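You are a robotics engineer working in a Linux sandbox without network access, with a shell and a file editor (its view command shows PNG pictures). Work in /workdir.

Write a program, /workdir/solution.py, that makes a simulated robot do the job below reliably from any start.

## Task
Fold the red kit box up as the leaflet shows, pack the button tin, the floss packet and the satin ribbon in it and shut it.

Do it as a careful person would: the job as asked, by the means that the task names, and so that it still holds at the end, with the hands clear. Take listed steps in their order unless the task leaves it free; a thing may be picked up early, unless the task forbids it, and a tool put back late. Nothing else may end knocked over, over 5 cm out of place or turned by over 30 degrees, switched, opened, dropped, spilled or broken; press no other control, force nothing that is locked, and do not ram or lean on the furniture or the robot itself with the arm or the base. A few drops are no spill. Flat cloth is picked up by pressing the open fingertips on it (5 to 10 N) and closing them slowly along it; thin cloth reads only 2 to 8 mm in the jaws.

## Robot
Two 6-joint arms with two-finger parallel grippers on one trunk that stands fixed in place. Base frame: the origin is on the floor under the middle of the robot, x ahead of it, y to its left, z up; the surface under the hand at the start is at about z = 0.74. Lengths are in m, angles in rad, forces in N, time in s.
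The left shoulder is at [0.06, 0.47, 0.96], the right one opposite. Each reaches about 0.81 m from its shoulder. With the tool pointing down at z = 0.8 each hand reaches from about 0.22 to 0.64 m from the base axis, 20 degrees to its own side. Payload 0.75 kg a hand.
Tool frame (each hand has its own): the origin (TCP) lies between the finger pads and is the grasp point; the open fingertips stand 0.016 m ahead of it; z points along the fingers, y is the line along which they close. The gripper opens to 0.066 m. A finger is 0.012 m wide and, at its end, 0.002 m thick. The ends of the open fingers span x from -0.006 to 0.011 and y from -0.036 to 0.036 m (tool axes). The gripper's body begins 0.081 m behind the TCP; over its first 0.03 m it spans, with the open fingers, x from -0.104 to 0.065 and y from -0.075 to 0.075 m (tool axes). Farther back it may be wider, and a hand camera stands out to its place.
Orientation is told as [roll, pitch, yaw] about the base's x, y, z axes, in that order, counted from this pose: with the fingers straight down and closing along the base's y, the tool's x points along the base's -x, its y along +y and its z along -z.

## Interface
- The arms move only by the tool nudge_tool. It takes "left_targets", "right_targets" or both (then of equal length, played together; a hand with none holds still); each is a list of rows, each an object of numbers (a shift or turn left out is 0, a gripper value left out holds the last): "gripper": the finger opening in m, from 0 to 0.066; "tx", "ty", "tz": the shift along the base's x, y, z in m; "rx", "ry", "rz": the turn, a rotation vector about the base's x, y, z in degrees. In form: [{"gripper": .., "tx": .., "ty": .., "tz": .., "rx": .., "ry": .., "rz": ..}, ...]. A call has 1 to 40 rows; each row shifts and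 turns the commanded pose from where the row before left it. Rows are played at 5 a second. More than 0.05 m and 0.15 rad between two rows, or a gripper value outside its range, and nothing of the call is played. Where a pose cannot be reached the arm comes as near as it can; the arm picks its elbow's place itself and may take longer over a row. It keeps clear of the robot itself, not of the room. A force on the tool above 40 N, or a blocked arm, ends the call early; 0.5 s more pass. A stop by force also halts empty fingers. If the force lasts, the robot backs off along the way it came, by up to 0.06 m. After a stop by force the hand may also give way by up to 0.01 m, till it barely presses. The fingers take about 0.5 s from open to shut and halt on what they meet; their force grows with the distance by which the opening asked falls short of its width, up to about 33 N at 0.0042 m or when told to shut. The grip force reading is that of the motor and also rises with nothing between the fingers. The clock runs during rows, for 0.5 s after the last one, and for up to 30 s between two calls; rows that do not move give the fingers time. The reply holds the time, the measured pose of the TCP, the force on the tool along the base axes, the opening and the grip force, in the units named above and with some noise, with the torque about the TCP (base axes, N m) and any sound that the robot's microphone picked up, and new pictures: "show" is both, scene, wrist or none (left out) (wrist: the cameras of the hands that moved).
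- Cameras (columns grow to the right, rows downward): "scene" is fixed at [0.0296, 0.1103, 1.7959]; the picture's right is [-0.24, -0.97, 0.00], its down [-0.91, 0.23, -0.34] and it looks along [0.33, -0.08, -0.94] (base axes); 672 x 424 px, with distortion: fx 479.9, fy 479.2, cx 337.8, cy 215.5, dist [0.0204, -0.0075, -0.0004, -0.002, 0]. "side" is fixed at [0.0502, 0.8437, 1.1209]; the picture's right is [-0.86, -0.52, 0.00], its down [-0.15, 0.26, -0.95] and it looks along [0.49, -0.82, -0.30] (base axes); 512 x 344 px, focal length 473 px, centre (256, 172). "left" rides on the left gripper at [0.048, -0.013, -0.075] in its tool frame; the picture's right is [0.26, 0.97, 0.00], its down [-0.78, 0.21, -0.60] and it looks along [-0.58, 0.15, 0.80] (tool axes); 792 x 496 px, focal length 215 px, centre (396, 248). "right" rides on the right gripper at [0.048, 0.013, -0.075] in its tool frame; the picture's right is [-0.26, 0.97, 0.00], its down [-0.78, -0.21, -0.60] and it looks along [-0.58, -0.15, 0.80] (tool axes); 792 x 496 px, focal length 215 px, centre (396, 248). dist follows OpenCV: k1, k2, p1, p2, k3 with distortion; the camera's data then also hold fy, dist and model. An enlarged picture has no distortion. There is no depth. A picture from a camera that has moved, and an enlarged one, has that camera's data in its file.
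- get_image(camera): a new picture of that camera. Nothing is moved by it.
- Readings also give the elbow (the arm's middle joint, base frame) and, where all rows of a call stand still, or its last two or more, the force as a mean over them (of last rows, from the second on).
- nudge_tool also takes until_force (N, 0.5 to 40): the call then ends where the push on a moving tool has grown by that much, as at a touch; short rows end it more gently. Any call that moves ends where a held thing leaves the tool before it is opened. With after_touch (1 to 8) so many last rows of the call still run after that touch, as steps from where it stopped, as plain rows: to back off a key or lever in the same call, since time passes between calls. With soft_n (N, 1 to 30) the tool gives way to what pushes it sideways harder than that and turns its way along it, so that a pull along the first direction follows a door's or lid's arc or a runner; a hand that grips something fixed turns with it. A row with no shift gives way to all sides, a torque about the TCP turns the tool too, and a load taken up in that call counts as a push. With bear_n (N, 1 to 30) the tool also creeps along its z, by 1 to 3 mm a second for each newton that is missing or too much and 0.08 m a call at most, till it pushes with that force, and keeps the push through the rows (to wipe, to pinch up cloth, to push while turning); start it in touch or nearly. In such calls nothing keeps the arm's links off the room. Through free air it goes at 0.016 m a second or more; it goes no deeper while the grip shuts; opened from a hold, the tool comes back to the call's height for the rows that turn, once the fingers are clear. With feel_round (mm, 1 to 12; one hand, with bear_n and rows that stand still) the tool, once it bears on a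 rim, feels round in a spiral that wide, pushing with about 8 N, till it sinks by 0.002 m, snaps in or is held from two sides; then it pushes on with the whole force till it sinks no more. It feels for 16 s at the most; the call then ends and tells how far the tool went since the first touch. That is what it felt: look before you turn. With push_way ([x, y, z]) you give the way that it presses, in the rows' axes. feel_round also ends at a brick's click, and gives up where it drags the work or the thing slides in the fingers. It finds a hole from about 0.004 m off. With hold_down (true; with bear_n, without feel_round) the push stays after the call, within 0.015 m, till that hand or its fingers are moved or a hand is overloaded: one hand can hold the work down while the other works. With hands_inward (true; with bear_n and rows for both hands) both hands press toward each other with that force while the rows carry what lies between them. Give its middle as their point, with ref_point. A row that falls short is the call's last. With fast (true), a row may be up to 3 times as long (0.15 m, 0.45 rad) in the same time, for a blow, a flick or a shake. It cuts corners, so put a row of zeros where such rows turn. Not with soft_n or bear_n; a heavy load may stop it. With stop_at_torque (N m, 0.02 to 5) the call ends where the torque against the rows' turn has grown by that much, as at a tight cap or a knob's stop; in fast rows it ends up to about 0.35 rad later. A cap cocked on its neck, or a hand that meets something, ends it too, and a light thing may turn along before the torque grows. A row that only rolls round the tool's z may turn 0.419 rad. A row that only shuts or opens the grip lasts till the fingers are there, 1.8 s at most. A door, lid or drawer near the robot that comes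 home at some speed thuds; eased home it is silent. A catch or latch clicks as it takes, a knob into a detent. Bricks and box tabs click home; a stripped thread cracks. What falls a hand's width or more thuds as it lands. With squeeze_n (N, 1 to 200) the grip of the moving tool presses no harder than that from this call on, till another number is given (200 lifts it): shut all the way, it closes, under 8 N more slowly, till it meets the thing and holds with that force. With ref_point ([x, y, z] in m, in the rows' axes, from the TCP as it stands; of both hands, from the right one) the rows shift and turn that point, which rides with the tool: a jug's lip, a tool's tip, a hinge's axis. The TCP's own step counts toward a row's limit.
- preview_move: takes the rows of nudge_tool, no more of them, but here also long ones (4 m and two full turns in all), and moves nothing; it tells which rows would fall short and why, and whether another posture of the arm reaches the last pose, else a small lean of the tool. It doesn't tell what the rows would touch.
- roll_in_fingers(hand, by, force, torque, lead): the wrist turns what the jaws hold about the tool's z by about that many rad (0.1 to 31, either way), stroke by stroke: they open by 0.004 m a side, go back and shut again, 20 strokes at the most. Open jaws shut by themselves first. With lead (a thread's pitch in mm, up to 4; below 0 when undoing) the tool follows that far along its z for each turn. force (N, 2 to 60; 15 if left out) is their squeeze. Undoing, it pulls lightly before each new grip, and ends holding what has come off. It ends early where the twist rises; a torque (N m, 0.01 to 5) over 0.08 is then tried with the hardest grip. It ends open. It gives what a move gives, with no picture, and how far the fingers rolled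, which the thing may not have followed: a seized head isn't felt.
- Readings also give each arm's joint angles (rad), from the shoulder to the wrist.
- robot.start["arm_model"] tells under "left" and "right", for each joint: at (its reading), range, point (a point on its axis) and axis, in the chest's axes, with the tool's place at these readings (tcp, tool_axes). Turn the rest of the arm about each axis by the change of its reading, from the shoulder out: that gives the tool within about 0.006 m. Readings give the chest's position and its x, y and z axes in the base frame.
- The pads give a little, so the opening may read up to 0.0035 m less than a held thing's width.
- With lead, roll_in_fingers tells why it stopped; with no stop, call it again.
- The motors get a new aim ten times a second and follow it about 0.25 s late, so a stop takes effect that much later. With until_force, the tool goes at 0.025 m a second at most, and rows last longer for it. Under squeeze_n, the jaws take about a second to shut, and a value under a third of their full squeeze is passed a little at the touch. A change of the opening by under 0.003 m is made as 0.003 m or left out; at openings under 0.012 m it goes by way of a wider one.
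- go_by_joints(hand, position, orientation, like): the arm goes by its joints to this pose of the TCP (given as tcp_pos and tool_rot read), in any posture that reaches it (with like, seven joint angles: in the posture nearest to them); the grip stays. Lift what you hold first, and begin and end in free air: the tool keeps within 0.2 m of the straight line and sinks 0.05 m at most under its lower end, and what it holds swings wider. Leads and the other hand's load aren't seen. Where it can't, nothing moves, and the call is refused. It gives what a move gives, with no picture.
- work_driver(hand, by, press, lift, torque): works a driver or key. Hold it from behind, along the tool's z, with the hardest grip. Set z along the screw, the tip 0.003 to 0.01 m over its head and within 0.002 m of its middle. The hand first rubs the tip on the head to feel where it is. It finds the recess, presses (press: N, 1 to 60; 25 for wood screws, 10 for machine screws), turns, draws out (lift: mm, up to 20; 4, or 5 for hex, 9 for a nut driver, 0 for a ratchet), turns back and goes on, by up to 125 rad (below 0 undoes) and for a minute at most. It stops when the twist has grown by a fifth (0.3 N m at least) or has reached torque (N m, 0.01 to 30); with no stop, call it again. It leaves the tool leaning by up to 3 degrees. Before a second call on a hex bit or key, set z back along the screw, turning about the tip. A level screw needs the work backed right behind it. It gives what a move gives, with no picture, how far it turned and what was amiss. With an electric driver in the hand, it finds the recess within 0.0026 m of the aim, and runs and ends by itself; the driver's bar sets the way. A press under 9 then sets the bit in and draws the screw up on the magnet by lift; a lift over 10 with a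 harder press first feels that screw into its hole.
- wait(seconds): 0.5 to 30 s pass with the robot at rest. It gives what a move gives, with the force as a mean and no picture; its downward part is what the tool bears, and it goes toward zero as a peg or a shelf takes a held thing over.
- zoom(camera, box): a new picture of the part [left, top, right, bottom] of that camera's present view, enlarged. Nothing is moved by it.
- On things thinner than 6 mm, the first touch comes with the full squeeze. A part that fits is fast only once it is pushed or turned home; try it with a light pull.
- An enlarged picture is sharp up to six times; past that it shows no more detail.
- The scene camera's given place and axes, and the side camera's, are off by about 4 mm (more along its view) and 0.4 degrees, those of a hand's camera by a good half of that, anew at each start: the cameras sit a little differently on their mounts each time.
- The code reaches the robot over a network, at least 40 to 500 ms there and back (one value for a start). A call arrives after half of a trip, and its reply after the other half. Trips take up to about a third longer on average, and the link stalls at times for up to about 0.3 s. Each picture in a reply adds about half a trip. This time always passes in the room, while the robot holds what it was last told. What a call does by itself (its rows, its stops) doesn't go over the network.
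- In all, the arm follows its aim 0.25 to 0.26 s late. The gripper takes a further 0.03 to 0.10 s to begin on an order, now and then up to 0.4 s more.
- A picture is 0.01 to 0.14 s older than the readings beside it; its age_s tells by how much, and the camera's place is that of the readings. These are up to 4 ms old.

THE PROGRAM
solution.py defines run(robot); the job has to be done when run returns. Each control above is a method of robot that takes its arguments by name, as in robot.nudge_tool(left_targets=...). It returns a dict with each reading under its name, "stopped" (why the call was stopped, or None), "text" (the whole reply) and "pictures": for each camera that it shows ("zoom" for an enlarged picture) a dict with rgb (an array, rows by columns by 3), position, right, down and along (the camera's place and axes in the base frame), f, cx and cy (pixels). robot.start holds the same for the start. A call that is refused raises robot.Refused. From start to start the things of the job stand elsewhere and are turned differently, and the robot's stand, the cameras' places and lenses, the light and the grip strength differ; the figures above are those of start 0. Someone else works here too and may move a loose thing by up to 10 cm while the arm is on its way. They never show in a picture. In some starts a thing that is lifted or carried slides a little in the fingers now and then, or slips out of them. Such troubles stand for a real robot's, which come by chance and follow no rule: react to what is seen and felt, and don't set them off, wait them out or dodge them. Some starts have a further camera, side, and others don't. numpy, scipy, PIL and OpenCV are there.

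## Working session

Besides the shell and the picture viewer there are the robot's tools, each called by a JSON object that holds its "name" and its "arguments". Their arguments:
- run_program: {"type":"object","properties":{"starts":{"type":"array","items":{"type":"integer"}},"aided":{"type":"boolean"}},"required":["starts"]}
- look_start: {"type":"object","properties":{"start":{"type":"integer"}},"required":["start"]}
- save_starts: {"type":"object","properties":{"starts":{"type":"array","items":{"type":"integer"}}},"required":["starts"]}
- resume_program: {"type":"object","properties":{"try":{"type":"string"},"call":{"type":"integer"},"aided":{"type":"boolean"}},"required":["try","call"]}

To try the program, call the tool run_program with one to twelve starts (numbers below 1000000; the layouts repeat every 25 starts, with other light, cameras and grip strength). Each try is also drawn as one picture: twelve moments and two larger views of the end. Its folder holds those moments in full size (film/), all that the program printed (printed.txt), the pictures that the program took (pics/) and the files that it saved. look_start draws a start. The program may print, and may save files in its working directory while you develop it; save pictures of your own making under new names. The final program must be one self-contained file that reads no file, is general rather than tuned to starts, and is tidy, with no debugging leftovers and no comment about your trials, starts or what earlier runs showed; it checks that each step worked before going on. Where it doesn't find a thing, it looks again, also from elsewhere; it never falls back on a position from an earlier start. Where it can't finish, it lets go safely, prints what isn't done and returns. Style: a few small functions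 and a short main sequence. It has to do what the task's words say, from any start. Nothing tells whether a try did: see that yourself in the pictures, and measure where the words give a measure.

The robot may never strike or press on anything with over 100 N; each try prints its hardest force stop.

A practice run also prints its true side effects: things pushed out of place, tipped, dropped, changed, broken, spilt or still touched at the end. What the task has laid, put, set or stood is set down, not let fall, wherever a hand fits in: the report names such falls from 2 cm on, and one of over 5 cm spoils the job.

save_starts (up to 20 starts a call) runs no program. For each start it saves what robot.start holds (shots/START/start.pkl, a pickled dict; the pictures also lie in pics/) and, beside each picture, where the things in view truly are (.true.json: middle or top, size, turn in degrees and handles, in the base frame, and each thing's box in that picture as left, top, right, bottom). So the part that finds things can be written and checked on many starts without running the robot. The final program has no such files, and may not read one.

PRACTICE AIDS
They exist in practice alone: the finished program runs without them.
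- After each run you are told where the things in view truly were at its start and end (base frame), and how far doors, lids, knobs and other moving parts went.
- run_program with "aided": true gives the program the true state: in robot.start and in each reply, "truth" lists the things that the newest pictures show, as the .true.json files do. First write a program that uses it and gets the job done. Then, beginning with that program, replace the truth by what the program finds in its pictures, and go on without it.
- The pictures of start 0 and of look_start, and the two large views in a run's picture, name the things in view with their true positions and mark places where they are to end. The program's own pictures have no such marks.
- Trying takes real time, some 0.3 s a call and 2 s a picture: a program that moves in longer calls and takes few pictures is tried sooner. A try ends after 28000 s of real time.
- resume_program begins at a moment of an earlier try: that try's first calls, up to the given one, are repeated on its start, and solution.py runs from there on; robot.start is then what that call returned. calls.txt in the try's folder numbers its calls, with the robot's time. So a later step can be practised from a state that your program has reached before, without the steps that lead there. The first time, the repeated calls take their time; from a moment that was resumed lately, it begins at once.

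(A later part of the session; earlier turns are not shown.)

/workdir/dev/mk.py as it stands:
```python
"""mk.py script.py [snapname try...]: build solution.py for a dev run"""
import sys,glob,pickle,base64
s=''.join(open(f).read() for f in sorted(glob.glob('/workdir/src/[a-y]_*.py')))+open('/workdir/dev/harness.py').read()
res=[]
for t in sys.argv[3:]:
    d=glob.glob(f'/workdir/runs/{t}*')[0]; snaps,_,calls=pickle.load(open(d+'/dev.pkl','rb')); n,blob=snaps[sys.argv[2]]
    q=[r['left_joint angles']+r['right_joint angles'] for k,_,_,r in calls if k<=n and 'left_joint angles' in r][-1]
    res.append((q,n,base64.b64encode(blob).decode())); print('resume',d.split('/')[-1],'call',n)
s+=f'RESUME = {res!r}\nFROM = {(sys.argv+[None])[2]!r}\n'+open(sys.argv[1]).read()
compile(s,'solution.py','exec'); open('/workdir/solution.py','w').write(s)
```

```bash
cd /workdir; cat src/e_job.py src/g_pack.py src/h_shut.py; ls src dev
```

```text
# ------------------------------------------------- looking and calibrating

class Job:
    """The robot's two arms and what is known of the box and the items."""

    def __init__(self, robot):
        self.robot = robot
        self.arms = [Arm(robot, "left"), Arm(robot, "right")]
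        self.box, self.items, self.obstacles = None, {}, None
        self.calibrated, self.scene_error = False, np.eye(4)

    @property
    def side(self):
        """+1 if the box's front wall faces the left arm, -1 if it faces the right one."""
        return round(np.linalg.det(self.box.frame))

    @property
    def front(self):
        return self.arms[self.side < 0]

    @property
    def rear(self):
        return self.arms[self.side > 0]

    def headroom(self, arm):
        """The height of all that stands up from the box in this hand's way; the lid is in the rear hand's alone."""
        return np.clip(self.box.top, 30, 110 if arm is self.front else 250)

    def fly(self, arm, T, opening=None):
        arm.fly(T, opening, self.headroom(arm) + 45)

    def picture(self, camera):
        return View(self.robot.get_image(camera=camera)["pictures"][camera])

    def scene(self):
        view = self.picture("scene")
        view.camera = inv(self.scene_error) @ view.camera
        return view

    def view(self, arm):
        view = self.picture(arm.name)
        view.camera = true_camera(arm, arm.joints, view.camera, arm.zero, arm.mount)
        return view


def true_camera(arm, joints, told, zero, mount):
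    return arm.forward(joints + zero) @ mount @ inv(arm.forward(joints)) @ told


def let_up(arm):
    if arm.load.any():
        arm.send(arm.bear(0 * Z) + arm.rows(arm.toward(raised(arm.goal, 20)), 50))


def park(arm):
    let_up(arm)
    arm.fly(pose((270, 470 * arm.side, TABLE + 240), tool_axes(Z - 0.2 * X, X)), OPEN, height=220)


def search(job, what, find):
    """Look for something with the scene camera, and then with each hand from several lookouts."""
    for arm in job.arms:
        park(arm)
    found = find(job.scene())
    for arm in job.arms:
        for y, facing in [(400, 1), (200, 1), (340, -1), (450, -1)]:
            if found is None:
                behind = facing * arm.side * Y
                arm.fly(pose((440, y * arm.side, TABLE + 230), tool_axes(Z + 0.5 * behind, behind)), height=230)
                found = find(job.view(arm))
                park(arm)
    if found is None:
        raise Trouble(f"can't find {what}")
    return found


def adjust(job, shots):
    """Find the joints' zeros, the cameras' mounts and the blank's place that explain all shots."""
    box, arm_sigma = job.box, [0.01, 0.006, 0.006, 0.035, 0.035, 0.035, 2.5, 2.5, 2.5, 0.3, 0.3, 0.3]
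    sigma, play_in_joints = np.r_[arm_sigma, arm_sigma, 30, 30, 5], np.diag(np.repeat([0.3, 0.1], 3) ** 2)

    def misfit(x):
        errors = []
        for arm, joints, told, from_box, covariance in shots:
            own = x[:12] if arm.side > 0 else x[12:24]
            held = true_camera(arm, joints, told, own[:6], twist(own[6:])) @ PIVOT
            error = inv(shifted(box, x[24:]).frame @ from_box @ PIVOT) @ held
            errors += [*inv(np.linalg.cholesky(covariance + play_in_joints))
                       @ np.r_[error[:3, 3], rotation_between(pose(), error)]]
        return np.r_[errors, x / sigma]

    fit = least_squares(misfit, 0 * sigma, x_scale=sigma)
    for arm, own in zip(job.arms, fit.x[:24].reshape(2, 12)):
        arm.zero, arm.mount = own[:6], twist(own[6:])
    job.box = shifted(box, fit.x[24:])
    return abs(fit.fun[:-len(sigma)]).max()


def shoot_blank(job, arm):
    """See the flat blank from several sides; yields the readings with the camera's pose as the blank shows it."""
    flip, middle = np.array([1, arm.side, 1]), job.box.spot("back", 0, 0)[1] * Y
    for place, back, bulge in [((410, 150), (-0.2, 0.1, 1), X), ((400, 80), (-0.45, 0.3, 1), -Y),
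                               ((400, 140), (0.2, -0.1, 1), -X - Y), ((420, 110), (-0.3, -0.25, 1), X - Y),
                               ((420, 70), (0.1, 0.5, 1), X + Y)]:
        poses = [pose((*place, TABLE + 120) * flip + share * middle, tool_axes(back * flip, bulge * flip))
                 for share in (0.8, 0.6, 0.4, 0.2, 0)]
        arm.fly(next(filter(arm.reaches, poses), poses[-1]), OPEN)
        view = job.picture(arm.name)
        told = view.camera
        view.camera = true_camera(arm, arm.joints, told, arm.zero, arm.mount)
        covariance = fit_camera(view, job.box)
        if agreement(view, job.box) > 0.7:
            yield arm, arm.joints, told, inv(job.box.frame) @ view.camera, covariance
    park(arm)


def calibrate(job):
    """Find the blank, and learn from it where the hands and the cameras truly are."""
    for arm in job.arms:
        arm.zero, arm.mount = np.zeros(6), np.eye(4)
    blanks = [Box(lying_at(430, 0, 0, side)) for side in (1, -1)]
    job.box = search(job, "the blank", lambda view: find_box(view, blanks))
    shots, misfit = [], 0
    for arm in job.arms:
        for shot in shoot_blank(job, arm):
            shots.append(shot)
            misfit = adjust(job, shots)
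        if sum(shot[0] is arm for shot in shots) < 3 or misfit > 8:
            raise Trouble("the views of the blank don't agree")
    job.scene_error = refine(job.scene(), job.box, 10, ()).frame @ inv(job.box.frame)
    job.obstacles = far_obstacles(job.scene())
    job.calibrated = True


def look(job, arm, *creases, doubt=3):
    """Measure the box's place and these creases with a hand's camera."""
    view = job.view(arm)

    def merit(box):
        possible = all(box.angles[name] > crease_range(name)[0] - 6 for name in creases)
        surprise = sum(abs(box.angles[name] - job.box.angles[name]) for name in creases)
        return likeness(view, box) - 0.3 * surprise + 200 * possible

    box = max((refine(view, shape, doubt, creases) for shape in scan(view, job.box, creases)), key=merit)
    if agreement(view, box) < 0.4:
        raise Trouble("the box isn't where it should be")
    job.box = box


def end_of(job, arm):
    """Mirrors box coordinates so that y points to this arm's end of the box."""
    return np.array([1, 1 if arm is job.front else -1, 1])


def stand_by(job, arm, out):
    """Hold a hand over its end of the box, with its camera on the box."""
    end, height = end_of(job, arm), max(110, job.headroom(arm) + 50)
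    let_up(arm)
    job.fly(arm, pose(carry(job.box.frame, (0, out, height) * end), job.box.axes((-5, 28) * end[:2], Y * end)), OPEN)


def survey(job, arm, *creases, doubt=3):
    on_lid = any("lid" == PANELS[name][0] or name == "back" for name in creases)
    stand_by(job, arm, 360 if on_lid and arm is job.rear else 170)
    look(job, arm, *creases, doubt=doubt)


# --------------------------------------------------------------- the items

PLACES_IN_BOX = {TIN: (28, 30), FLOSS: (-30, 20), SPOOL: (16, -41)}
WORK_AREAS = [(595, -320, 165), (535, -395, 275)]  # far limit, limit on the lid's side, limit on the front's
GRASP_HEIGHT = 4
HAND_OUTLINE = [(-115, 0, 0), (0, 78, 0), (62, 0, 0), (0, -78, 0)]


def half_spans(name, yaw):
    """How far an item that is turned by yaw reaches along x and along y."""
    return norm(about_z(np.radians(yaw))[:2, :2] * ITEMS[name], axis=1) / 2


def in_work_area(job, places, spans):
    x, y = places[..., 0], job.side * places[..., 1]
    return np.any([(x < far + spans[0]) & (low - spans[1] < y) & (y < high + spans[1])
                   for far, low, high in WORK_AREAS], axis=0)


def in_box(job, name):
    place = job.items[name]
    middle = carry(inv(job.box.frame), level(place[:2], 0))[:2]
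    return np.all(abs(middle) + half_spans(name, place[2] - job.box.yaw) < 86)


def room_around(job, name, places):
    """The distance from these places to the nearest other item."""
    return np.min([norm(places - place[:2], axis=-1) for other, place in job.items.items() if other != name], axis=0)


def locate(job, name):
    job.items[name] = search(job, "the " + name, lambda view: find_item(view, name))


def sight(job, view, name, expected=None):
    """Note where the view shows an item. False if it doesn't."""
    place = find_item(view, name, job.items.get(name, 0 * Z) if expected is None else expected)
    if place is not None:
        job.items[name] = place
    return place is not None


def clear_of_obstacles(job, T):
    """The gripper's body is high enough to overhang the foot of the leaflet, which leans back."""
    corners = carry(T, HAND_OUTLINE)[:, :2]
    return all(xy[0] < 632 or norm(job.obstacles - xy, axis=1).min(initial=99) > 30 for xy in corners)


def upright_over(job, arm, place, yaws):
    """The easiest pose with the fingers straight down around an item at this place, or None."""
    poses = [pose(level(place[:2], GRASP_HEIGHT + 16), tool_axes(Z, about_z(np.radians(yaw))[:, 0])) for yaw in yaws]
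    farther = pose([5, -5 * arm.side, 0])
    poses = [T for T in poses if arm.reaches(T, farther @ T, raised(T, 75)) and clear_of_obstacles(job, T)]
    return min(poses, key=lambda T: norm(rotation_between(arm.goal, T)), default=None)


def grasp_pose(job, arm, name):
    place = job.items[name]
    return upright_over(job, arm, place, range(0, 360, 30) if name == SPOOL else (place[2], place[2] + 180))


def leaning_onto(job, arm, name):
    """The pose for an item that is too far off for an upright grasp: around the spool, or on top of the others."""
    place = level(job.items[name][:2], GRASP_HEIGHT if name == SPOOL else ITEM_HEIGHT)
    home = unit((arm.shoulder - place) * [1, 1, 0])
    for short, lean in product((0, 6, 12), np.arange(0.4, 1.3, 0.05)):
        R = tool_axes(Z + lean * home, -home)
        T = pose(place + short * home - fingertip(R, SHUT, toward=[-Z]), R)
        if arm.reaches(pose(-7 * home) @ T, T, raised(T, 75)):
            return T
    raise Trouble(f"the {name} is out of reach")


def approach(job, arm, name):
    T = grasp_pose(job, arm, name)
    return leaning_onto(job, arm, name) if T is None else T


def close_in(job, arm, name, height):
    """Come down over an item, and follow it if it has been moved. False if it is lost from sight."""
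    job.fly(arm, raised(approach(job, arm, name), height), OPEN)
    for attempt in range(4):
        if not sight(job, job.view(arm), name):
            return False
        T = raised(approach(job, arm, name), 28)
        if norm(T[:3, 3] - arm.goal[:3, 3]) < 5 and norm(rotation_between(arm.goal, T)) < 6:
            return True
        arm.fly(T, height=85)
    return False


def pull_in(job, arm, name):
    """Slide an item toward the shoulder: the spool between the fingers, the others under a fingertip."""
    place, T = job.items[name][:2], approach(job, arm, name)
    home = unit((arm.shoulder - T[:3, 3]) * [1, 1, 0])
    ways = [70 * about_z(angle) @ home for angle in (0, 0.4, -0.4, 0.8, -0.8)]
    way = max(ways, key=lambda way: min(105, room_around(job, name, place + way[:2])))
    while not arm.reaches(pose(way) @ T, raised(pose(way) @ T, 30)) and norm(way) > 5:
        way *= 0.8
    if name != SPOOL:
        T = pose(-4 * home) @ T
        arm.grip(SHUT)
        arm.send(arm.move(T, speed=30) + arm.bear(-7 * Z) + arm.move(pose(way) @ T))
        let_up(arm)
    elif grasp(job, arm, name):
        arm.go(pose(way) @ arm.goal)
        release(arm)
    job.items[name][:2] += way[:2]


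def grasp(job, arm, name):
    """Take the item that the hand is right over. False if the fingers don't find it."""
    arm.go(pose((arm.goal - arm.tool)[:3, 3]) @ approach(job, arm, name), speed=30)
    if abs(arm.grip(SHUT, squeeze=8) - ITEMS[name][1]) < 7:
        arm.taken_at = arm.goal
    else:
        arm.grip(OPEN)
    return arm.taken_at is not None


def release(arm):
    arm.grip(min(OPEN, arm.opening + 12))
    arm.taken_at = None
    arm.go(arm.above(arm.goal, 90), speed=80)


def carry_to(job, arm, place, rim, height):
    """Carry the held item at this height to just over the rim around a place."""
    T = upright_over(job, arm, place, (place[2], place[2] + 180))
    if T is None:
        raise Trouble(f"the {arm.name} hand can't set anything down at {np.round(place[:2])}")
    if arm.goal[0, 3] > 530:
        arm.fly(pose((510 - arm.goal[0, 3]) * X) @ arm.above(arm.goal, height), height=height)
    arm.fly(raised(T, rim + 14), height=height)


def set_down(job, arm, name, place, floor):
    """See how the item sits in the fingers, set it down at the place, and see where it lies."""
    drop = arm.tool[2, 3] - (TABLE + GRASP_HEIGHT + 16)
    held = find_item(job.view(arm), name, arm.tool[:3, 3], ITEM_HEIGHT + drop)
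    over = pose([*(place[:2] - (arm.tool[:2, 3] if held is None else held[:2])), 0]) @ arm.goal
    arm.go(raised(over, -5), raised(over, floor - drop), speed=40)
    release(arm)
    arm.grip(OPEN)
    if not sight(job, job.view(arm), name, place):
        locate(job, name)


def relocate(job, name, done, put):
    """Pick an item up and put it elsewhere, till it is seen to lie where it should."""
    for attempt in range(8):
        if done():
            return
        arm, other = job.arms if job.items[name][1] > 0 else job.arms[::-1]
        park(other)
        if not close_in(job, arm, name, 70 - 18 * (attempt % 2)):
            locate(job, name)
        elif grasp_pose(job, arm, name) is None:
            pull_in(job, arm, name)
        elif not done() and grasp(job, arm, name):
            put(arm)
    raise Trouble(f"the {name} can't be moved")


def parking_place(job, view, name):
    """A bare spot on the item's side of the table that the folding doesn't need, or None."""
    place = job.items[name]
    side = np.sign(place[1])
    bare = bare_table(view) | (norm(MAP - place[:2], axis=-1) < 0.5 * ITEMS[name][0] + 8)
    free = (cv2.erode(np.uint8(bare), np.ones((48, 26))) > 0) & ~in_work_area(job, MAP, (55, 36))
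    free &= (room_around(job, name, MAP) > 105) & (abs(MAP[..., 0] - 435) < 135) & (side * MAP[..., 1] > 0)
    return min(MAP[free], key=lambda spot: norm(spot - (450, 400 * side)), default=None)


def move_aside(job, name):
    def out_of_the_way():
        return not in_work_area(job, job.items[name], half_spans(name, job.items[name][2]))

    def put(arm):
        carry_to(job, arm, spot, 0, max(62, job.box.top + 40))
        set_down(job, arm, name, spot, 0)
        park(arm)

    if not out_of_the_way():
        spot = np.r_[search(job, "room for the " + name, lambda view: parking_place(job, view, name)), 0]
        relocate(job, name, out_of_the_way, put)


def clear_table(job):
    """Move the items out of the part of the table that the folding needs."""
    view = job.scene()
    for name in ITEMS:
        if not sight(job, view, name) and name not in job.items:
            locate(job, name)
    for name in sorted(ITEMS, key=lambda name: job.items[name][0]):
        move_aside(job, name)


def pack(job, name):
    def spot():
        x, y = PLACES_IN_BOX[name]
        return np.r_[carry(job.box.frame, (x, job.side * y, 0))[:2], job.box.yaw + 90]

    def put(arm):
        carry_to(job, arm, spot(), 53, 90 if arm is job.front else job.box.top + 42)
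        look(job, arm)
        set_down(job, arm, name, spot(), CARD)

    relocate(job, name, lambda: in_box(job, name), put)


# ---------------------------------------------------------------- shutting

def across_hinge(box, lid):
    """Pose and opening with one fingertip on the upright back wall and the other on the lid."""
    box = box.folded({"back": 90, "lid": lid})
    return spanning(box, box.spot("lid", 0, 50, -CARD / 2), box.spot("back", 0, 38, -CARD / 2))


def lower_lid(job, start, stop):
    follow(job.rear, [across_hinge(job.box, a) for a in np.arange(start, stop + 1, 2)])


def tuck_flap(job):
    """Bend the flap in, and keep it so till its edge is down behind the front wall."""
    arm, box, R = job.front, job.box, job.box.axes((0, 52), Y)

    def at(y, z):
        return pose(carry(box.frame, (0, y, z)) - fingertip(R, SHUT), R)

    arm.go(pose(box.way(35 * Y)) @ arm.goal, at(125, 100), at(84, 98), at(70, 92), at(63, 86))
    tips, lids = np.linspace((63, 86), (70, 66), 14), np.linspace(68, 83, 14)
    play({arm: sum((arm.step(arm.solve(at(*tip))) for tip in tips), []),
          job.rear: sum((job.rear.step(job.rear.solve(across_hinge(box, a)[0])) for a in lids), [])})
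    arm.go(at(120, 95))


def bring_lid_over(job):
    """One hand brings the lid over, while the other keeps the box from sliding away and tucks the flap in."""
    arm, backstop = job.rear, touching(job.box, "front", 0, 40, job.box.axes((0, 45), Y), SHUT)
    job.fly(job.front, pose(job.box.way(15 * Y)) @ backstop, SHUT)
    job.front.go(backstop)
    behind = pose(job.box.way(-14 * Y)) @ across_hinge(job.box, 14)[0]
    if job.box.angles["back"] < 65:
        raise_back_wall(job)
        arm.go(pose(job.box.way(-14 * Y)) @ arm.goal)
        follow(arm, [(behind, OPEN)])
    else:
        job.fly(arm, pose(job.box.way(-40 * Y)) @ behind, OPEN)
    job.box.angles.update(back=84, lid=57, flap=90)
    lower_lid(job, 14, 68)
    tuck_flap(job)
    lower_lid(job, 83, 93)
    job.robot.wait(seconds=15)
    arm.go(*(pose(job.box.way(step)) @ arm.goal for step in ((0, -15, 15), (0, -100, 90))))
    job.robot.wait(seconds=5)


def lid_gap(job):
    """By how many degrees the lid is seen to stand open."""
    survey(job, job.front, "back", "lid", doubt=6)
    return 180 - job.box.angles["back"] - job.box.angles["lid"]


def contents_show(job):
    view = job.view(job.front)
    return any(find_item(view, name) is not None for name in (TIN, FLOSS))


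def check_contents(job):
    """Pack again whatever is seen to lie outside the box."""
    for arm in job.arms:
        park(arm)
    view = job.scene()
    for name in ITEMS:
        sight(job, view, name)
        pack(job, name)


def shut(job):
    if job.box.angles["lid"] < 30:
        check_contents(job)
        park(job.rear)
        survey(job, job.front)
        bring_lid_over(job)
    for attempt in range(5):
        park(job.rear)
        gap = lid_gap(job)
        if gap > 10 or contents_show(job):
            bring_lid_over(job)
        elif gap > 4:
            press(job, job.front, (0, 62, 52), job.box.axes((0, 20), Y), -10 * Z)
        else:
            return
    raise Trouble("the lid doesn't stay shut")
dev:
all.py
b.py
check.py
common.py
e1.py
e2.py
e3.py
e4.py
e5.py
e6.py
harness.py
kin.py
lib0.py
lib1.py
lift.py
looks.py
mk.py
mont.py
off.py
p.sh
post.py
q.sh
replay.py
s1.py
s10.py
s11.py
s12.py
s2.py
s3.py
s4.py
s5.py
s6.py
s7.py
s8.py
s9.py
show.sh
solution_059.py
vis0.py

src:
a_geom.py
b_arm.py
c_box.py
d_vision.py
e_job.py
f_fold.py
g_pack.py
h_shut.py
y_main.py
```

```bash
cd /workdir; cat runs/059_start21/printed.txt; grep -n -i -B12 -A3 "left the tool" runs/059_start21/calls.txt | cut -c1-260 | head -120; cat dev/harness.py
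```

```text
Trouble: stopped in row 2 (left hand): the held thing left the tool; the commanded pose is now the measured one
Trouble: stopped in row 27 (left hand): the held thing left the tool; the commanded pose is now the measured one
Trouble: row 7 (row 7: the arm is stretched; short by 0.006 m and 0.0 rad)
Trouble: stopped in row 27 (left hand): the held thing left the tool; the commanded pose is now the measured one
Trouble: stopped in row 27 (left hand): the held thing left the tool; the commanded pose is now the measured one
Not done: lock the front wall, turn the far back ear in, turn the near back ear in, fold the far wing, fold the near wing, fold the lid's flap, fold the back wall, pack the button tin, pack the floss packet, pack the satin ribbon, shut the box

# ======================= DEV HARNESS =======================
import pickle, traceback, base64, inspect, time
np.set_printoptions(precision=1, suppress=True, linewidth=220)
def short_name(n, side):
    n = n[12:]; r, l = ('near', 'far') if side > 0 else ('far', 'near')
    n = n.replace('right', r).replace('left', l).replace('lid wing', 'wing')
    return {'front wall': 'front', 'wall top': 'rim', 'inner wall': 'inner', 'back wall': 'back', 'lid flap': 'flap'}.get(n, n)
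class Proxy:
    def __init__(s, robot): s.r = robot; s.start = robot.start; s.Refused = robot.Refused; s.n = 0; s.truth = robot.start.get('truth'); s.last = robot.start; s.snaps = {}; s.looks = []; s.calls = []; s.known = {}
    def __getattr__(s, name):
        def f(**kw):
            r = getattr(s.r, name)(**kw); s.n += 1
            if r.get('pictures'): s.truth = r.get('truth'); s.known.update({t['name']: t for t in s.truth or []})
            if 'clock' in r: s.last = r
            s.calls.append((s.n, name, kw, {k: v for k, v in r.items() if k != 'pictures'}))
            if r.get('heard') or r['stopped']: print(f'  #{s.n} !!', (r['stopped'] or '')[:150], r.get('heard') or '', where())
            return r
        return f
def where(): return '<'.join([s.function for s in inspect.stack(0)[2:9] if s.function not in ('send', 'go', 'play', 'f', 'look', 'survey', 'persist', 'run', '<lambda>')][:3])
def true_box(job):
    side = job.side; T = job.robot.truth or []; ang = dict(job.box.angles); piv = {}; c = None
    for t in T:
        if t['name'] == 'red kit box': c = t
        elif 'now' in t and t['name'].startswith('red kit box'):
            n = short_name(t['name'], side)
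            if n in PANELS: piv[n] = 1000 * np.array(t['pivot'])
    for k, t in job.robot.known.items():
        if 'now' in t and k.startswith('red kit box'): ang[short_name(k, side)] = t['now']
    if 'red kit box inner wall' in job.robot.known: ang['inner'] += ang['rim']
    G = getattr(job, 'G', np.eye(4)); b0 = Box(inv(G) @ job.box.frame, ang)
    def f(x):
        b = shifted(b0, x); e = [x * 1e-3]
        if c: e.append(b.frame[:2, 3] - 1000 * np.array(c['centre'][:2]))
        for n, p in piv.items():
            e.append(np.cross(p - b.spot(n, 0, 0), b.way(np.cross(PANELS[n][1], Z), n)) * (1 if PANELS[n][0] == 'base' or abs(ang[PANELS[n][0]]) < 2 else 0.3))
        return np.concatenate(e)
    return Box(G @ shifted(b0, least_squares(f, np.zeros(3)).x).frame, ang), c, set(piv)
def abbr(n): return ''.join(w[0] for w in n.split()) if ' ' in n else n
def place_of(b): return f"({b.frame[0,3]:.0f},{b.frame[1,3]:.0f},{b.yaw:.1f})"
def brief(b): return place_of(b) + ' ' + ' '.join(f"{abbr(n)}={a:.0f}" for n, a in b.angles.items() if abs(a) > 1.5)
_look, _agreement, _play, _find_item, _persist, _adjust = look, agreement, play, find_item, persist, adjust
LAST = {}; VERB = [0]
def agreement(view, box):
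    LAST.update(view=view, box=box, agree=_agreement(view, box)); return LAST['agree']
def look(job, arm, *creases, doubt=3):
    belief = (job.box.frame, dict(job.box.angles)); LAST.pop('agree', None)
    try: _look(job, arm, *creases, doubt=doubt)
    finally:
        if 'agree' in LAST:
            e = LAST['box']; b, c, seen = true_box(job); d = e.frame[:2, 3] - b.frame[:2, 3]
            job.robot.looks.append(dict(n=job.robot.n, arm=arm.name, camera=LAST['view'].camera, creases=creases, belief=belief, true=(b.frame, dict(b.angles)), seen=seen, doubt=doubt))
            odd = norm(d) > 3 or abs(e.yaw - b.yaw) > 1.2
            print(f'  #{job.robot.n} {"F" if arm is job.front else "L"}', *(f'{abbr(n)} {e.angles[n]:.0f}/{b.angles[n]:.0f}' for n in creases + ('flap',) * ('lid' in creases)), place_of(e) if odd or not creases else '',
                  f'ERR {d} {e.yaw - b.yaw:.1f}' if odd else '', f"a={LAST['agree']:.2f}" if LAST['agree'] < 0.7 else '', f"tilt {c['tilt']}" if c and c['tilt'] else '')
def adjust(job, shots):
    LAST['cal'] = (len(shots), round(_adjust(job, shots), 1)); return LAST['cal'][1]
def find_item(view, name, *a):
    p = _find_item(view, name, *a); r = JOB.robot; t = r.known.get(name); w = where(); tp = t and carry(getattr(JOB, 'G', np.eye(4)), 1000 * np.array(t['centre']))
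    e = p[:2] - tp[:2] if t and p is not None else None
    if not {'clear_table', 'check_contents'} & set(w.split('<')[:2]) and 'contents_show' not in w or (e is not None and norm(e) > 12):
        print(f'  #{r.n} {name.split()[1]}', p if p is None else p.round(), f'err {e}' if e is not None and norm(e) > 2.5 else '', f"true {tp} {t['yaw']} tilt {t['tilt']}" if t and (p is None or t['tilt']) else '', w.replace('sight<', '').split('<')[0])
    return p
def play(plans, **o):
    try: _play(plans, **o)
    finally:
      for self in plans:
        r = self.robot.last; e = self.tool[:3, 3] - self.goal[:3, 3]
        if VERB[0]: print(f"#{self.robot.n} t={r['clock']:.0f} {self.name[0]} {where()} err{e} rot{rotation_between(self.goal, self.tool)} F{np.array(r[self.name+'_wrist_force'])} w={self.opening:.1f}")
def snap(job, name):
    st = {k: v for k, v in job.__dict__.items() if k not in ('robot', 'arms', 'box')}
    job.robot.snaps[name] = (job.robot.n, pickle.dumps((st, [{k: v for k, v in a.__dict__.items() if k != 'robot'} for a in job.arms], job.box.frame, job.box.angles)))
def restore(job, n, blob):
    st, arms, frame, angles = pickle.loads(base64.b64decode(blob)); job.__dict__.update(st); job.box = Box(frame, angles); job.robot.n = n
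    for a, d in zip(job.arms, arms): a.__dict__.update(d)
NAMES = 'cal near far ears hem front lock fear near_ear fwing nwing flap back tin floss ribbon shut'.split()
def steps(job, last=None):
    for name, (_, place, step) in list(zip(NAMES, STEPS))[NAMES.index(FROM) + 1 if FROM in NAMES else 0:]:
        if not persist(job, place, step): print('GAVE UP', name); break
        if name == 'cal': job.G = job.box.frame @ inv(true_box(job)[0].frame); print('  cal', LAST['cal'], 'side', job.side, place_of(job.box), 'G', job.box.frame[:2, 3] - carry(inv(job.G), job.box.frame[:3, 3])[:2])
        snap(job, name); print(f'== {name} #{job.robot.n} t={job.robot.last["clock"]:.0f}')
        if name == last: return
    let_go(job); job.scene(); print('END', brief(true_box(job)[0]), f't={job.robot.last["clock"]:.0f}')
def tip_in_box(job, arm, finger=None):
    T = arm.tool; return carry(inv(job.box.frame), T[:3, 3] + fingertip(T[:3, :3], arm.opening, finger, [-Z])) + [0, 0, CARD / 2]
def force(job, arm): return inv(job.box.frame)[:3, :3] @ job.robot.last[arm.name + '_wrist_force']
def run(robot):
    global JOB
    robot = Proxy(robot); JOB = job = Job(robot)
    try:
        if RESUME: restore(job, *min(RESUME, key=lambda r: norm(np.subtract(r[0], robot.start['left_joint angles'] + robot.start['right_joint angles'])))[1:])
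        if RESUME: snap(job, 'resumed')
        script(job)
    except Exception: print(traceback.format_exc())
    pickle.dump((robot.snaps, robot.looks, robot.calls), open('dev.pkl', 'wb'))
    print('\n' * 3000)
```

```bash
cd /workdir; head -5 runs/059_start21/calls.txt | cut -c1-300; wc -l runs/059_start21/calls.txt; grep -n -i "stop\|click" runs/059_start21/calls.txt | cut -c1-260 | head -20; cat dev/b.py; grep -l "held thing" runs/0[45]*/printed.txt; grep -h "held thing" runs/05*/printed.txt | cut -c1-220
```

```text
1 2.1 s nudge_tool
2 5.8 s nudge_tool
3 6.0 s get_image
4 10.7 s nudge_tool
5 10.9 s get_image
275 runs/059_start21/calls.txt
"""b.py NNN [full]: brief log of a run, one line per step"""
import sys,glob,re
for d in sorted(glob.glob(f'/workdir/runs/{sys.argv[1]}*')):
    print('#####',d.split('/')[-1]); cur=[]; last=None; out=[]
    for l in open(d+'/printed.txt'):
        l=re.sub(r'\(the readings are.*','',l.strip())
        if not l or 'was stopped' in l or 'were stopped' in l: continue
        if l.startswith('=='):
            out.append(l[3:].split(' t=')[0].replace(' #','#')+': '+' '.join(cur)); cur=[]; last=None; continue
        m=re.match(r'#\d+ [FL] \([-\d,.]+\)\s*(a=\S+)?$',l)
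        if m: continue
        m=re.match(r'#\d+ [FL] (\w+) (-?\d+/-?\d+)\s*(a=0\.[56]\d|a=0.70)?$',l)
        if m and len(sys.argv)<3:
            if m[2] not in ('0/0','-0/0') or last==m[1]: cur.append(m[2])
            last=m[1]; continue
        m=re.match(r'#\d+ (tin|packet|ribbon) \[[^]]*\]\s+\w+$',l)
        if m and len(sys.argv)<3: cur.append('.'); continue
        m=re.match(r'#\d+ (tin|packet|ribbon) \[[^]]*\]\s+(err \[([^]]*)\])?\s*(true.*tilt [0-5] )?\s*\w+$',l)
        if m and len(sys.argv)<3 and (not m[3] or max(abs(float(x)) for x in m[3].split())<7.5): cur.append('.'); continue
        m=re.match(r'#(\d+) (tin|packet|ribbon) None.*tilt (\d+) (\w+)$',l)
        if m and len(sys.argv)<3:
            if sum('none' in c for c in cur)<4: cur.append(f'#{m[1]}:{m[2]}-none-{m[4]}'+(f'-tilt{m[3]}' if int(m[3])>5 else ''))
            continue
        if 'click, click' in l: cur.append('clicks'); continue
        if l.startswith('cal ('): cur.append(re.sub(r'np.float64|G .*','',l[4:])); continue
        m=re.match(r'#\d+ [FL] (\w+) (-?\d+/-?\d+) \(.*ERR \[([^]]*)\]',l)
        if re.match(r"#\d+ F back \d+/\d+ lid", l): cur.append(re.sub(r"#\d+ F | flap.*", "", l)); continue
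        if m and len(sys.argv)<3: cur.append(m[2]+f'(e{max(abs(float(x)) for x in m[3].split()):.0f})'); continue
        cur.append('{'+re.sub(r'\s+',' ',l)[:130]+'}')
    print(' | '.join(out+[' '.join(cur)])[:1500])
runs/051_start6/printed.txt
runs/055_start4/printed.txt
runs/056_start26/printed.txt
runs/056_start31/printed.txt
runs/057_start29/printed.txt
runs/059_start21/printed.txt
  #440 !! stopped in row 5 (left hand): the held thing left the tool; the commanded pose is now the measured one  fly<carry_to<put
Trouble: stopped in row 5 (left hand): the held thing left the tool; the commanded pose is now the measured one
  #193 !! stopped in row 30 (left hand): the held thing left the tool; the commanded pose is now the measured one  follow<roll_over<lock_front_wall
Trouble: stopped in row 30 (left hand): the held thing left the tool; the commanded pose is now the measured one
  #234 !! stopped in row 2 (left hand): the held thing left the tool; the commanded pose is now the measured one  roll_over<lock_front_wall<steps
Trouble: stopped in row 2 (left hand): the held thing left the tool; the commanded pose is now the measured one
  #188 !! stopped in row 4 (right hand): the held thing left the tool; the commanded pose is now the measured one  follow<roll_over<lock_front_wall
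Trouble: stopped in row 4 (right hand): the held thing left the tool; the commanded pose is now the measured one
  #194 !! stopped in row 5 (left hand): the held thing left the tool; the commanded pose is now the measured one  roll_over<lock_front_wall<steps
Trouble: stopped in row 5 (left hand): the held thing left the tool; the commanded pose is now the measured one
Trouble: stopped in row 2 (left hand): the held thing left the tool; the commanded pose is now the measured one
Trouble: stopped in row 27 (left hand): the held thing left the tool; the commanded pose is now the measured one
Trouble: stopped in row 27 (left hand): the held thing left the tool; the commanded pose is now the measured one
Trouble: stopped in row 27 (left hand): the held thing left the tool; the commanded pose is now the measured one
```

```bash
cd /workdir; echo "def script(job): steps(job, 'lock')" > dev/tolock.py; python3 dev/mk.py dev/tolock.py; wc -l solution.py
```

```text
1726 solution.py
```

{"name": "run_program", "arguments": {"starts": [16,19,21], "aided": true}}

```text
start 16: the program ran to its end; ended at 661 s after 267 calls; force stops 0; side effects: none; picture: runs/060_start16/film.png
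truly, at the start (base frame, m): red kit box middle [0.371, 0.048, 0.741], turned 153.0 degrees; button tin middle [0.407, 0.315, 0.749], turned -29.0 degrees; red kit box inside top [0.37, 0.047, 0.742], turned 153.0 degrees; floss packet middle [0.259, 0.29, 0.749], turned -83.0 degrees; satin ribbon middle [0.542, -0.339, 0.749], turned -10.0 degrees; red kit box back wall middle [0.321, -0.051, 0.741], turned to -0.0 degrees (shut 90.0, open 0.0); red kit box left back ear middle [0.417, -0.098, 0.741], turned to 0.0 degrees (shut 90.0, open 0.0); red kit box lid middle [0.273, -0.146, 0.741], turned to 0.0 degrees (shut 90.0, open 0.0); red kit box right front ear middle [0.325, 0.196, 0.741], turned to -0.0 degrees (shut 90.0, open 0.0); red kit box left side middle [0.466, 0.0, 0.741], turned to -0.0 degrees (shut 90.0, open 0.0); red kit box left lid wing middle [0.359, -0.194, 0.741], turned to 0.0 degrees (shut 90.0, open 0.0); red kit box right back ear middle [0.226, -0.002, 0.741], turned to 0.0 degrees (shut 90.0, open 0.0); red kit box inner wall middle [0.445, 0.198, 0.741], turned to -0.0 degrees (shut 90.0, open 0.0); red kit box wall top middle [0.433, 0.173, 0.741], turned to -0.0 degrees (shut 90.0, open 0.0); red kit box front wall middle [0.42, 0.147, 0.741], turned to -0.0 degrees (shut 90.0, open 0.0); red kit box right lid wing middle [0.184, -0.106, 0.741], turned to 0.0 degrees (shut 90.0, open 0.0)
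truly, at the end (base frame, m): red kit box middle [0.395, -0.024, 0.741], turned 179.0 degrees; button tin middle [0.407, 0.315, 0.749], turned -29.0 degrees; red kit box inside top [0.395, -0.026, 0.742], turned 179.0 degrees; floss packet middle [0.45, 0.41, 0.749], turned 1.0 degrees; satin ribbon middle [0.45, -0.429, 0.749], turned -9.0 degrees; red kit box right back ear middle [0.305, -0.132, 0.767], turned to -12.7 degrees (shut 90.0, open 0.0); red kit box wall top middle [0.396, 0.058, 0.793], turned to 95.1 degrees (shut 90.0, open 0.0); red kit box front wall middle [0.396, 0.061, 0.767], turned to 89.5 degrees (shut 90.0, open 0.0); red kit box back wall middle [0.392, -0.135, 0.741], turned to -0.2 degrees (shut 90.0, open 0.0); red kit box inner wall middle [0.396, 0.055, 0.767], turned to 84.1 degrees (shut 90.0, open 0.0); red kit box right front ear middle [0.345, 0.059, 0.767], turned to 89.6 degrees (shut 90.0, open 0.0); red kit box left front ear middle [0.448, 0.057, 0.767], turned to 89.6 degrees (shut 90.0, open 0.0); red kit box right lid wing middle [0.292, -0.244, 0.741], turned to 0.1 degrees (shut 90.0, open 0.0); red kit box lid middle [0.39, -0.242, 0.741], turned to 0.2 degrees (shut 90.0, open 0.0); red kit box right side middle [0.314, -0.023, 0.767], turned to 89.7 degrees (shut 90.0, open 0.0); red kit box left back ear middle [0.474, -0.136, 0.767], turned to -0.8 degrees (shut 90.0, open 0.0)
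truly, parts that move: red kit box back wall turns from 90 (shut) to 0 (open) degrees: -0 at the start, -0.6 to -0 on the way, -0.2 at the end; red kit box left back ear turns from 90 (shut) to 0 (open) degrees: 0 at the start, -10.4 to 0 on the way, -0.8 at the end; red kit box lid turns from 90 (shut) to 0 (open) degrees: 0 at the start, 0 to 0.2 on the way, 0.2 at the end; red kit box right front ear turns from 90 (shut) to 0 (open) degrees: -0 at the start, -27.7 to 134 on the way, 89.6 at the end; red kit box left side turns from 90 (shut) to 0 (open) degrees: -0 at the start, -0 to 142.8 on the way, 89.6 at the end; red kit box left lid wing turns from 90 (shut) to 0 (open) degrees: 0 at the start, 0 to 0.1 on the way, 0.1 at the end; red kit box right back ear turns from 90 (shut) to 0 (open) degrees: 0 at the start, -27.7 to 0.1 on the way, -12.7 at the end; red kit box inner wall turns from 90 (shut) to 0 (open) degrees: -0 at the start, -0.1 to 92.4 on the way, 84.1 at the end

start 19: the program ran to its end; ended at 626 s after 217 calls; force stops 0; side effects: none; picture: runs/060_start19/film.png
truly, at the start (base frame, m): red kit box middle [0.396, 0.103, 0.741], turned -168.0 degrees; button tin middle [0.442, 0.467, 0.749], turned 171.0 degrees; red kit box inside top [0.397, 0.102, 0.742], turned -168.0 degrees; floss packet middle [0.669, 0.303, 0.749], turned -154.0 degrees; satin ribbon middle [0.46, -0.435, 0.749], turned -45.0 degrees; red kit box right back ear middle [0.315, -0.027, 0.741], turned to 0.0 degrees (shut 90.0, open 0.0); red kit box right lid wing middle [0.346, -0.134, 0.741], turned to 0.0 degrees (shut 90.0, open 0.0); red kit box back wall middle [0.419, -0.006, 0.741], turned to -0.0 degrees (shut 90.0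, open 0.0); red kit box lid middle [0.441, -0.11, 0.741], turned to 0.0 degrees (shut 90.0, open 0.0); red kit box right side middle [0.292, 0.081, 0.741], turned to -0.0 degrees (shut 90.0, open 0.0); red kit box inner wall middle [0.362, 0.266, 0.741], turned to -0.0 degrees (shut 90.0, open 0.0); red kit box wall top middle [0.368, 0.239, 0.741], turned to -0.0 degrees (shut 90.0, open 0.0); red kit box lid flap middle [0.462, -0.211, 0.741], turned to 0.0 degrees (shut 90.0, open 0.0); red kit box front wall middle [0.374, 0.211, 0.741], turned to -0.0 degrees (shut 90.0, open 0.0); red kit box left lid wing middle [0.538, -0.094, 0.741], turned to 0.0 degrees (shut 90.0, open 0.0); red kit box left back ear middle [0.523, 0.017, 0.741], turned to 0.0 degrees (shut 90.0, open 0.0)
truly, at the end (base frame, m): red kit box middle [0.389, -0.018, 0.741], turned 179.0 degrees; button tin middle [0.442, 0.467, 0.749], turned 171.0 degrees; red kit box inside top [0.389, -0.019, 0.742], turned 179.0 degrees; floss packet middle [0.669, 0.303, 0.749], turned -154.0 degrees; satin ribbon middle [0.46, -0.435, 0.749], turned -45.0 degrees; red kit box right back ear middle [0.302, -0.127, 0.767], turned to -10.9 degrees (shut 90.0, open 0.0); red kit box wall top middle [0.39, 0.065, 0.793], turned to 95.8 degrees (shut 90.0, open 0.0); red kit box back wall middle [0.388, -0.129, 0.741], turned to -0.0 degrees (shut 90.0, open 0.0); red kit box front wall middle [0.39, 0.067, 0.767], turned to 89.5 degrees (shut 90.0, open 0.0); red kit box inner wall middle [0.39, 0.062, 0.767], turned to 84.6 degrees (shut 90.0, open 0.0); red kit box left front ear middle [0.442, 0.064, 0.767], turned to 89.6 degrees (shut 90.0, open 0.0); red kit box right front ear middle [0.338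, 0.065, 0.767], turned to 89.6 degrees (shut 90.0, open 0.0); red kit box right lid wing middle [0.289, -0.238, 0.741], turned to 0.1 degrees (shut 90.0, open 0.0); red kit box lid middle [0.387, -0.236, 0.741], turned to 0.0 degrees (shut 90.0, open 0.0); red kit box right side middle [0.308, -0.017, 0.767], turned to 89.7 degrees (shut 90.0, open 0.0); red kit box left back ear middle [0.47, -0.129, 0.767], turned to -0.9 degrees (shut 90.0, open 0.0)
truly, parts that move: red kit box right back ear turns from 90 (shut) to 0 (open) degrees: 0 at the start, -25.6 to 0.1 on the way, -10.9 at the end; red kit box right lid wing turns from 90 (shut) to 0 (open) degrees: 0 at the start, 0 to 0.1 on the way, 0.1 at the end; red kit box back wall turns from 90 (shut) to 0 (open) degrees: -0 at the start, -0.2 to -0 on the way, -0 at the end; red kit box lid turns from 90 (shut) to 0 (open) degrees: 0 at the start, 0 to 0.2 on the way, 0 at the end; red kit box right side turns from 90 (shut) to 0 (open) degrees: -0 at the start, -0 to 148.2 on the way, 89.7 at the end; red kit box inner wall turns from 90 (shut) to 0 (open) degrees: -0 at the start, -0.1 to 101.2 on the way, 84.6 at the end; red kit box wall top turns from 90 (shut) to 0 (open) degrees: -0 at the start, -0 to 112.5 on the way, 95.8 at the end; red kit box lid flap turns from 90 (shut) to 0 (open) degrees: 0 at the start, 0 to 0 on the way, 0 at the end

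start 21: the program ran to its end; ended at 594 s after 209 calls; force stops 0; side effects: none; picture: runs/060_start21/film.png
truly, at the start (base frame, m): red kit box middle [0.414, 0.131, 0.741], turned -176.0 degrees; button tin middle [0.502, 0.416, 0.749], turned -117.0 degrees; red kit box inside top [0.414, 0.13, 0.742], turned -176.0 degrees; floss packet middle [0.432, 0.32, 0.751], turned 22.0 degrees; satin ribbon middle [0.606, -0.411, 0.749], turned 109.0 degrees; red kit box right lid wing middle [0.333, -0.097, 0.741], turned to 0.0 degrees (shut 90.0, open 0.0); red kit box right back ear middle [0.316, 0.013, 0.741], turned to 0.0 degrees (shut 90.0, open 0.0); red kit box lid middle [0.431, -0.086, 0.741], turned to 0.0 degrees (shut 90.0, open 0.0); red kit box back wall middle [0.423, 0.021, 0.741], turned to -0.0 degrees (shut 90.0, open 0.0); red kit box inner wall middle [0.401, 0.298, 0.741], turned to -0.0 degrees (shut 90.0, open 0.0); red kit box wall top middle [0.404, 0.27, 0.741], turned to -0.0 degrees (shut 90.0, open 0.0); red kit box front wall middle [0.406, 0.242, 0.741], turned to -0.0 degrees (shut 90.0, open 0.0); red kit box lid flap middle [0.439, -0.188, 0.741], turned to 0.0 degrees (shut 90.0, open 0.0); red kit box right side middle [0.307, 0.123, 0.741], turned to -0.0 degrees (shut 90.0, open 0.0); red kit box left lid wing middle [0.529, -0.082, 0.741], turned to 0.0 degrees (shut 90.0, open 0.0); red kit box right front ear middle [0.299, 0.234, 0.741], turned to -0.0 degrees (shut 90.0, open 0.0)
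truly, at the end (base frame, m): red kit box middle [0.391, -0.024, 0.741], turned -180.0 degrees; button tin middle [0.502, 0.416, 0.749], turned -117.0 degrees; red kit box inside top [0.391, -0.025, 0.742], turned -180.0 degrees; floss packet middle [0.396, 0.399, 0.749], turned 1.0 degrees; satin ribbon middle [0.606, -0.411, 0.749], turned 109.0 degrees; red kit box right back ear middle [0.305, -0.134, 0.767], turned to -11.3 degrees (shut 90.0, open 0.0); red kit box wall top middle [0.39, 0.059, 0.793], turned to 96.4 degrees (shut 90.0, open 0.0); red kit box back wall middle [0.391, -0.135, 0.741], turned to -0.0 degrees (shut 90.0, open 0.0); red kit box front wall middle [0.39, 0.061, 0.767], turned to 89.6 degrees (shut 90.0, open 0.0); red kit box inner wall middle [0.39, 0.056, 0.767], turned to 84.0 degrees (shut 90.0, open 0.0); red kit box left front ear middle [0.442, 0.059, 0.767], turned to 89.6 degrees (shut 90.0, open 0.0); red kit box right front ear middle [0.339, 0.058, 0.767], turned to 89.6 degrees (shut 90.0, open 0.0); red kit box right lid wing middle [0.294, -0.246, 0.741], turned to 0.1 degrees (shut 90.0, open 0.0); red kit box lid middle [0.392, -0.242, 0.741], turned to 0.0 degrees (shut 90.0, open 0.0); red kit box right side middle [0.31, -0.024, 0.767], turned to 90.2 degrees (shut 90.0, open 0.0); red kit box left back ear middle [0.473, -0.133, 0.767], turned to -0.9 degrees (shut 90.0, open 0.0)
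truly, parts that move: red kit box right lid wing turns from 90 (shut) to 0 (open) degrees: 0 at the start, 0 to 0.1 on the way, 0.1 at the end; red kit box right back ear turns from 90 (shut) to 0 (open) degrees: 0 at the start, -26 to 0 on the way, -11.3 at the end; red kit box lid turns from 90 (shut) to 0 (open) degrees: 0 at the start, 0 to 0.2 on the way, 0 at the end; red kit box back wall turns from 90 (shut) to 0 (open) degrees: -0 at the start, -0.4 to -0 on the way, -0 at the end; red kit box inner wall turns from 90 (shut) to 0 (open) degrees: -0 at the start, -0.1 to 91.7 on the way, 84 at the end; red kit box wall top turns from 90 (shut) to 0 (open) degrees: -0 at the start, -0 to 113.3 on the way, 96.4 at the end; red kit box front wall turns from 90 (shut) to 0 (open) degrees: -0 at the start, -0 to 90.5 on the way, 89.6 at the end; red kit box lid flap turns from 90 (shut) to 0 (open) degrees: 0 at the start, 0 to 0 on the way, 0 at the end
```

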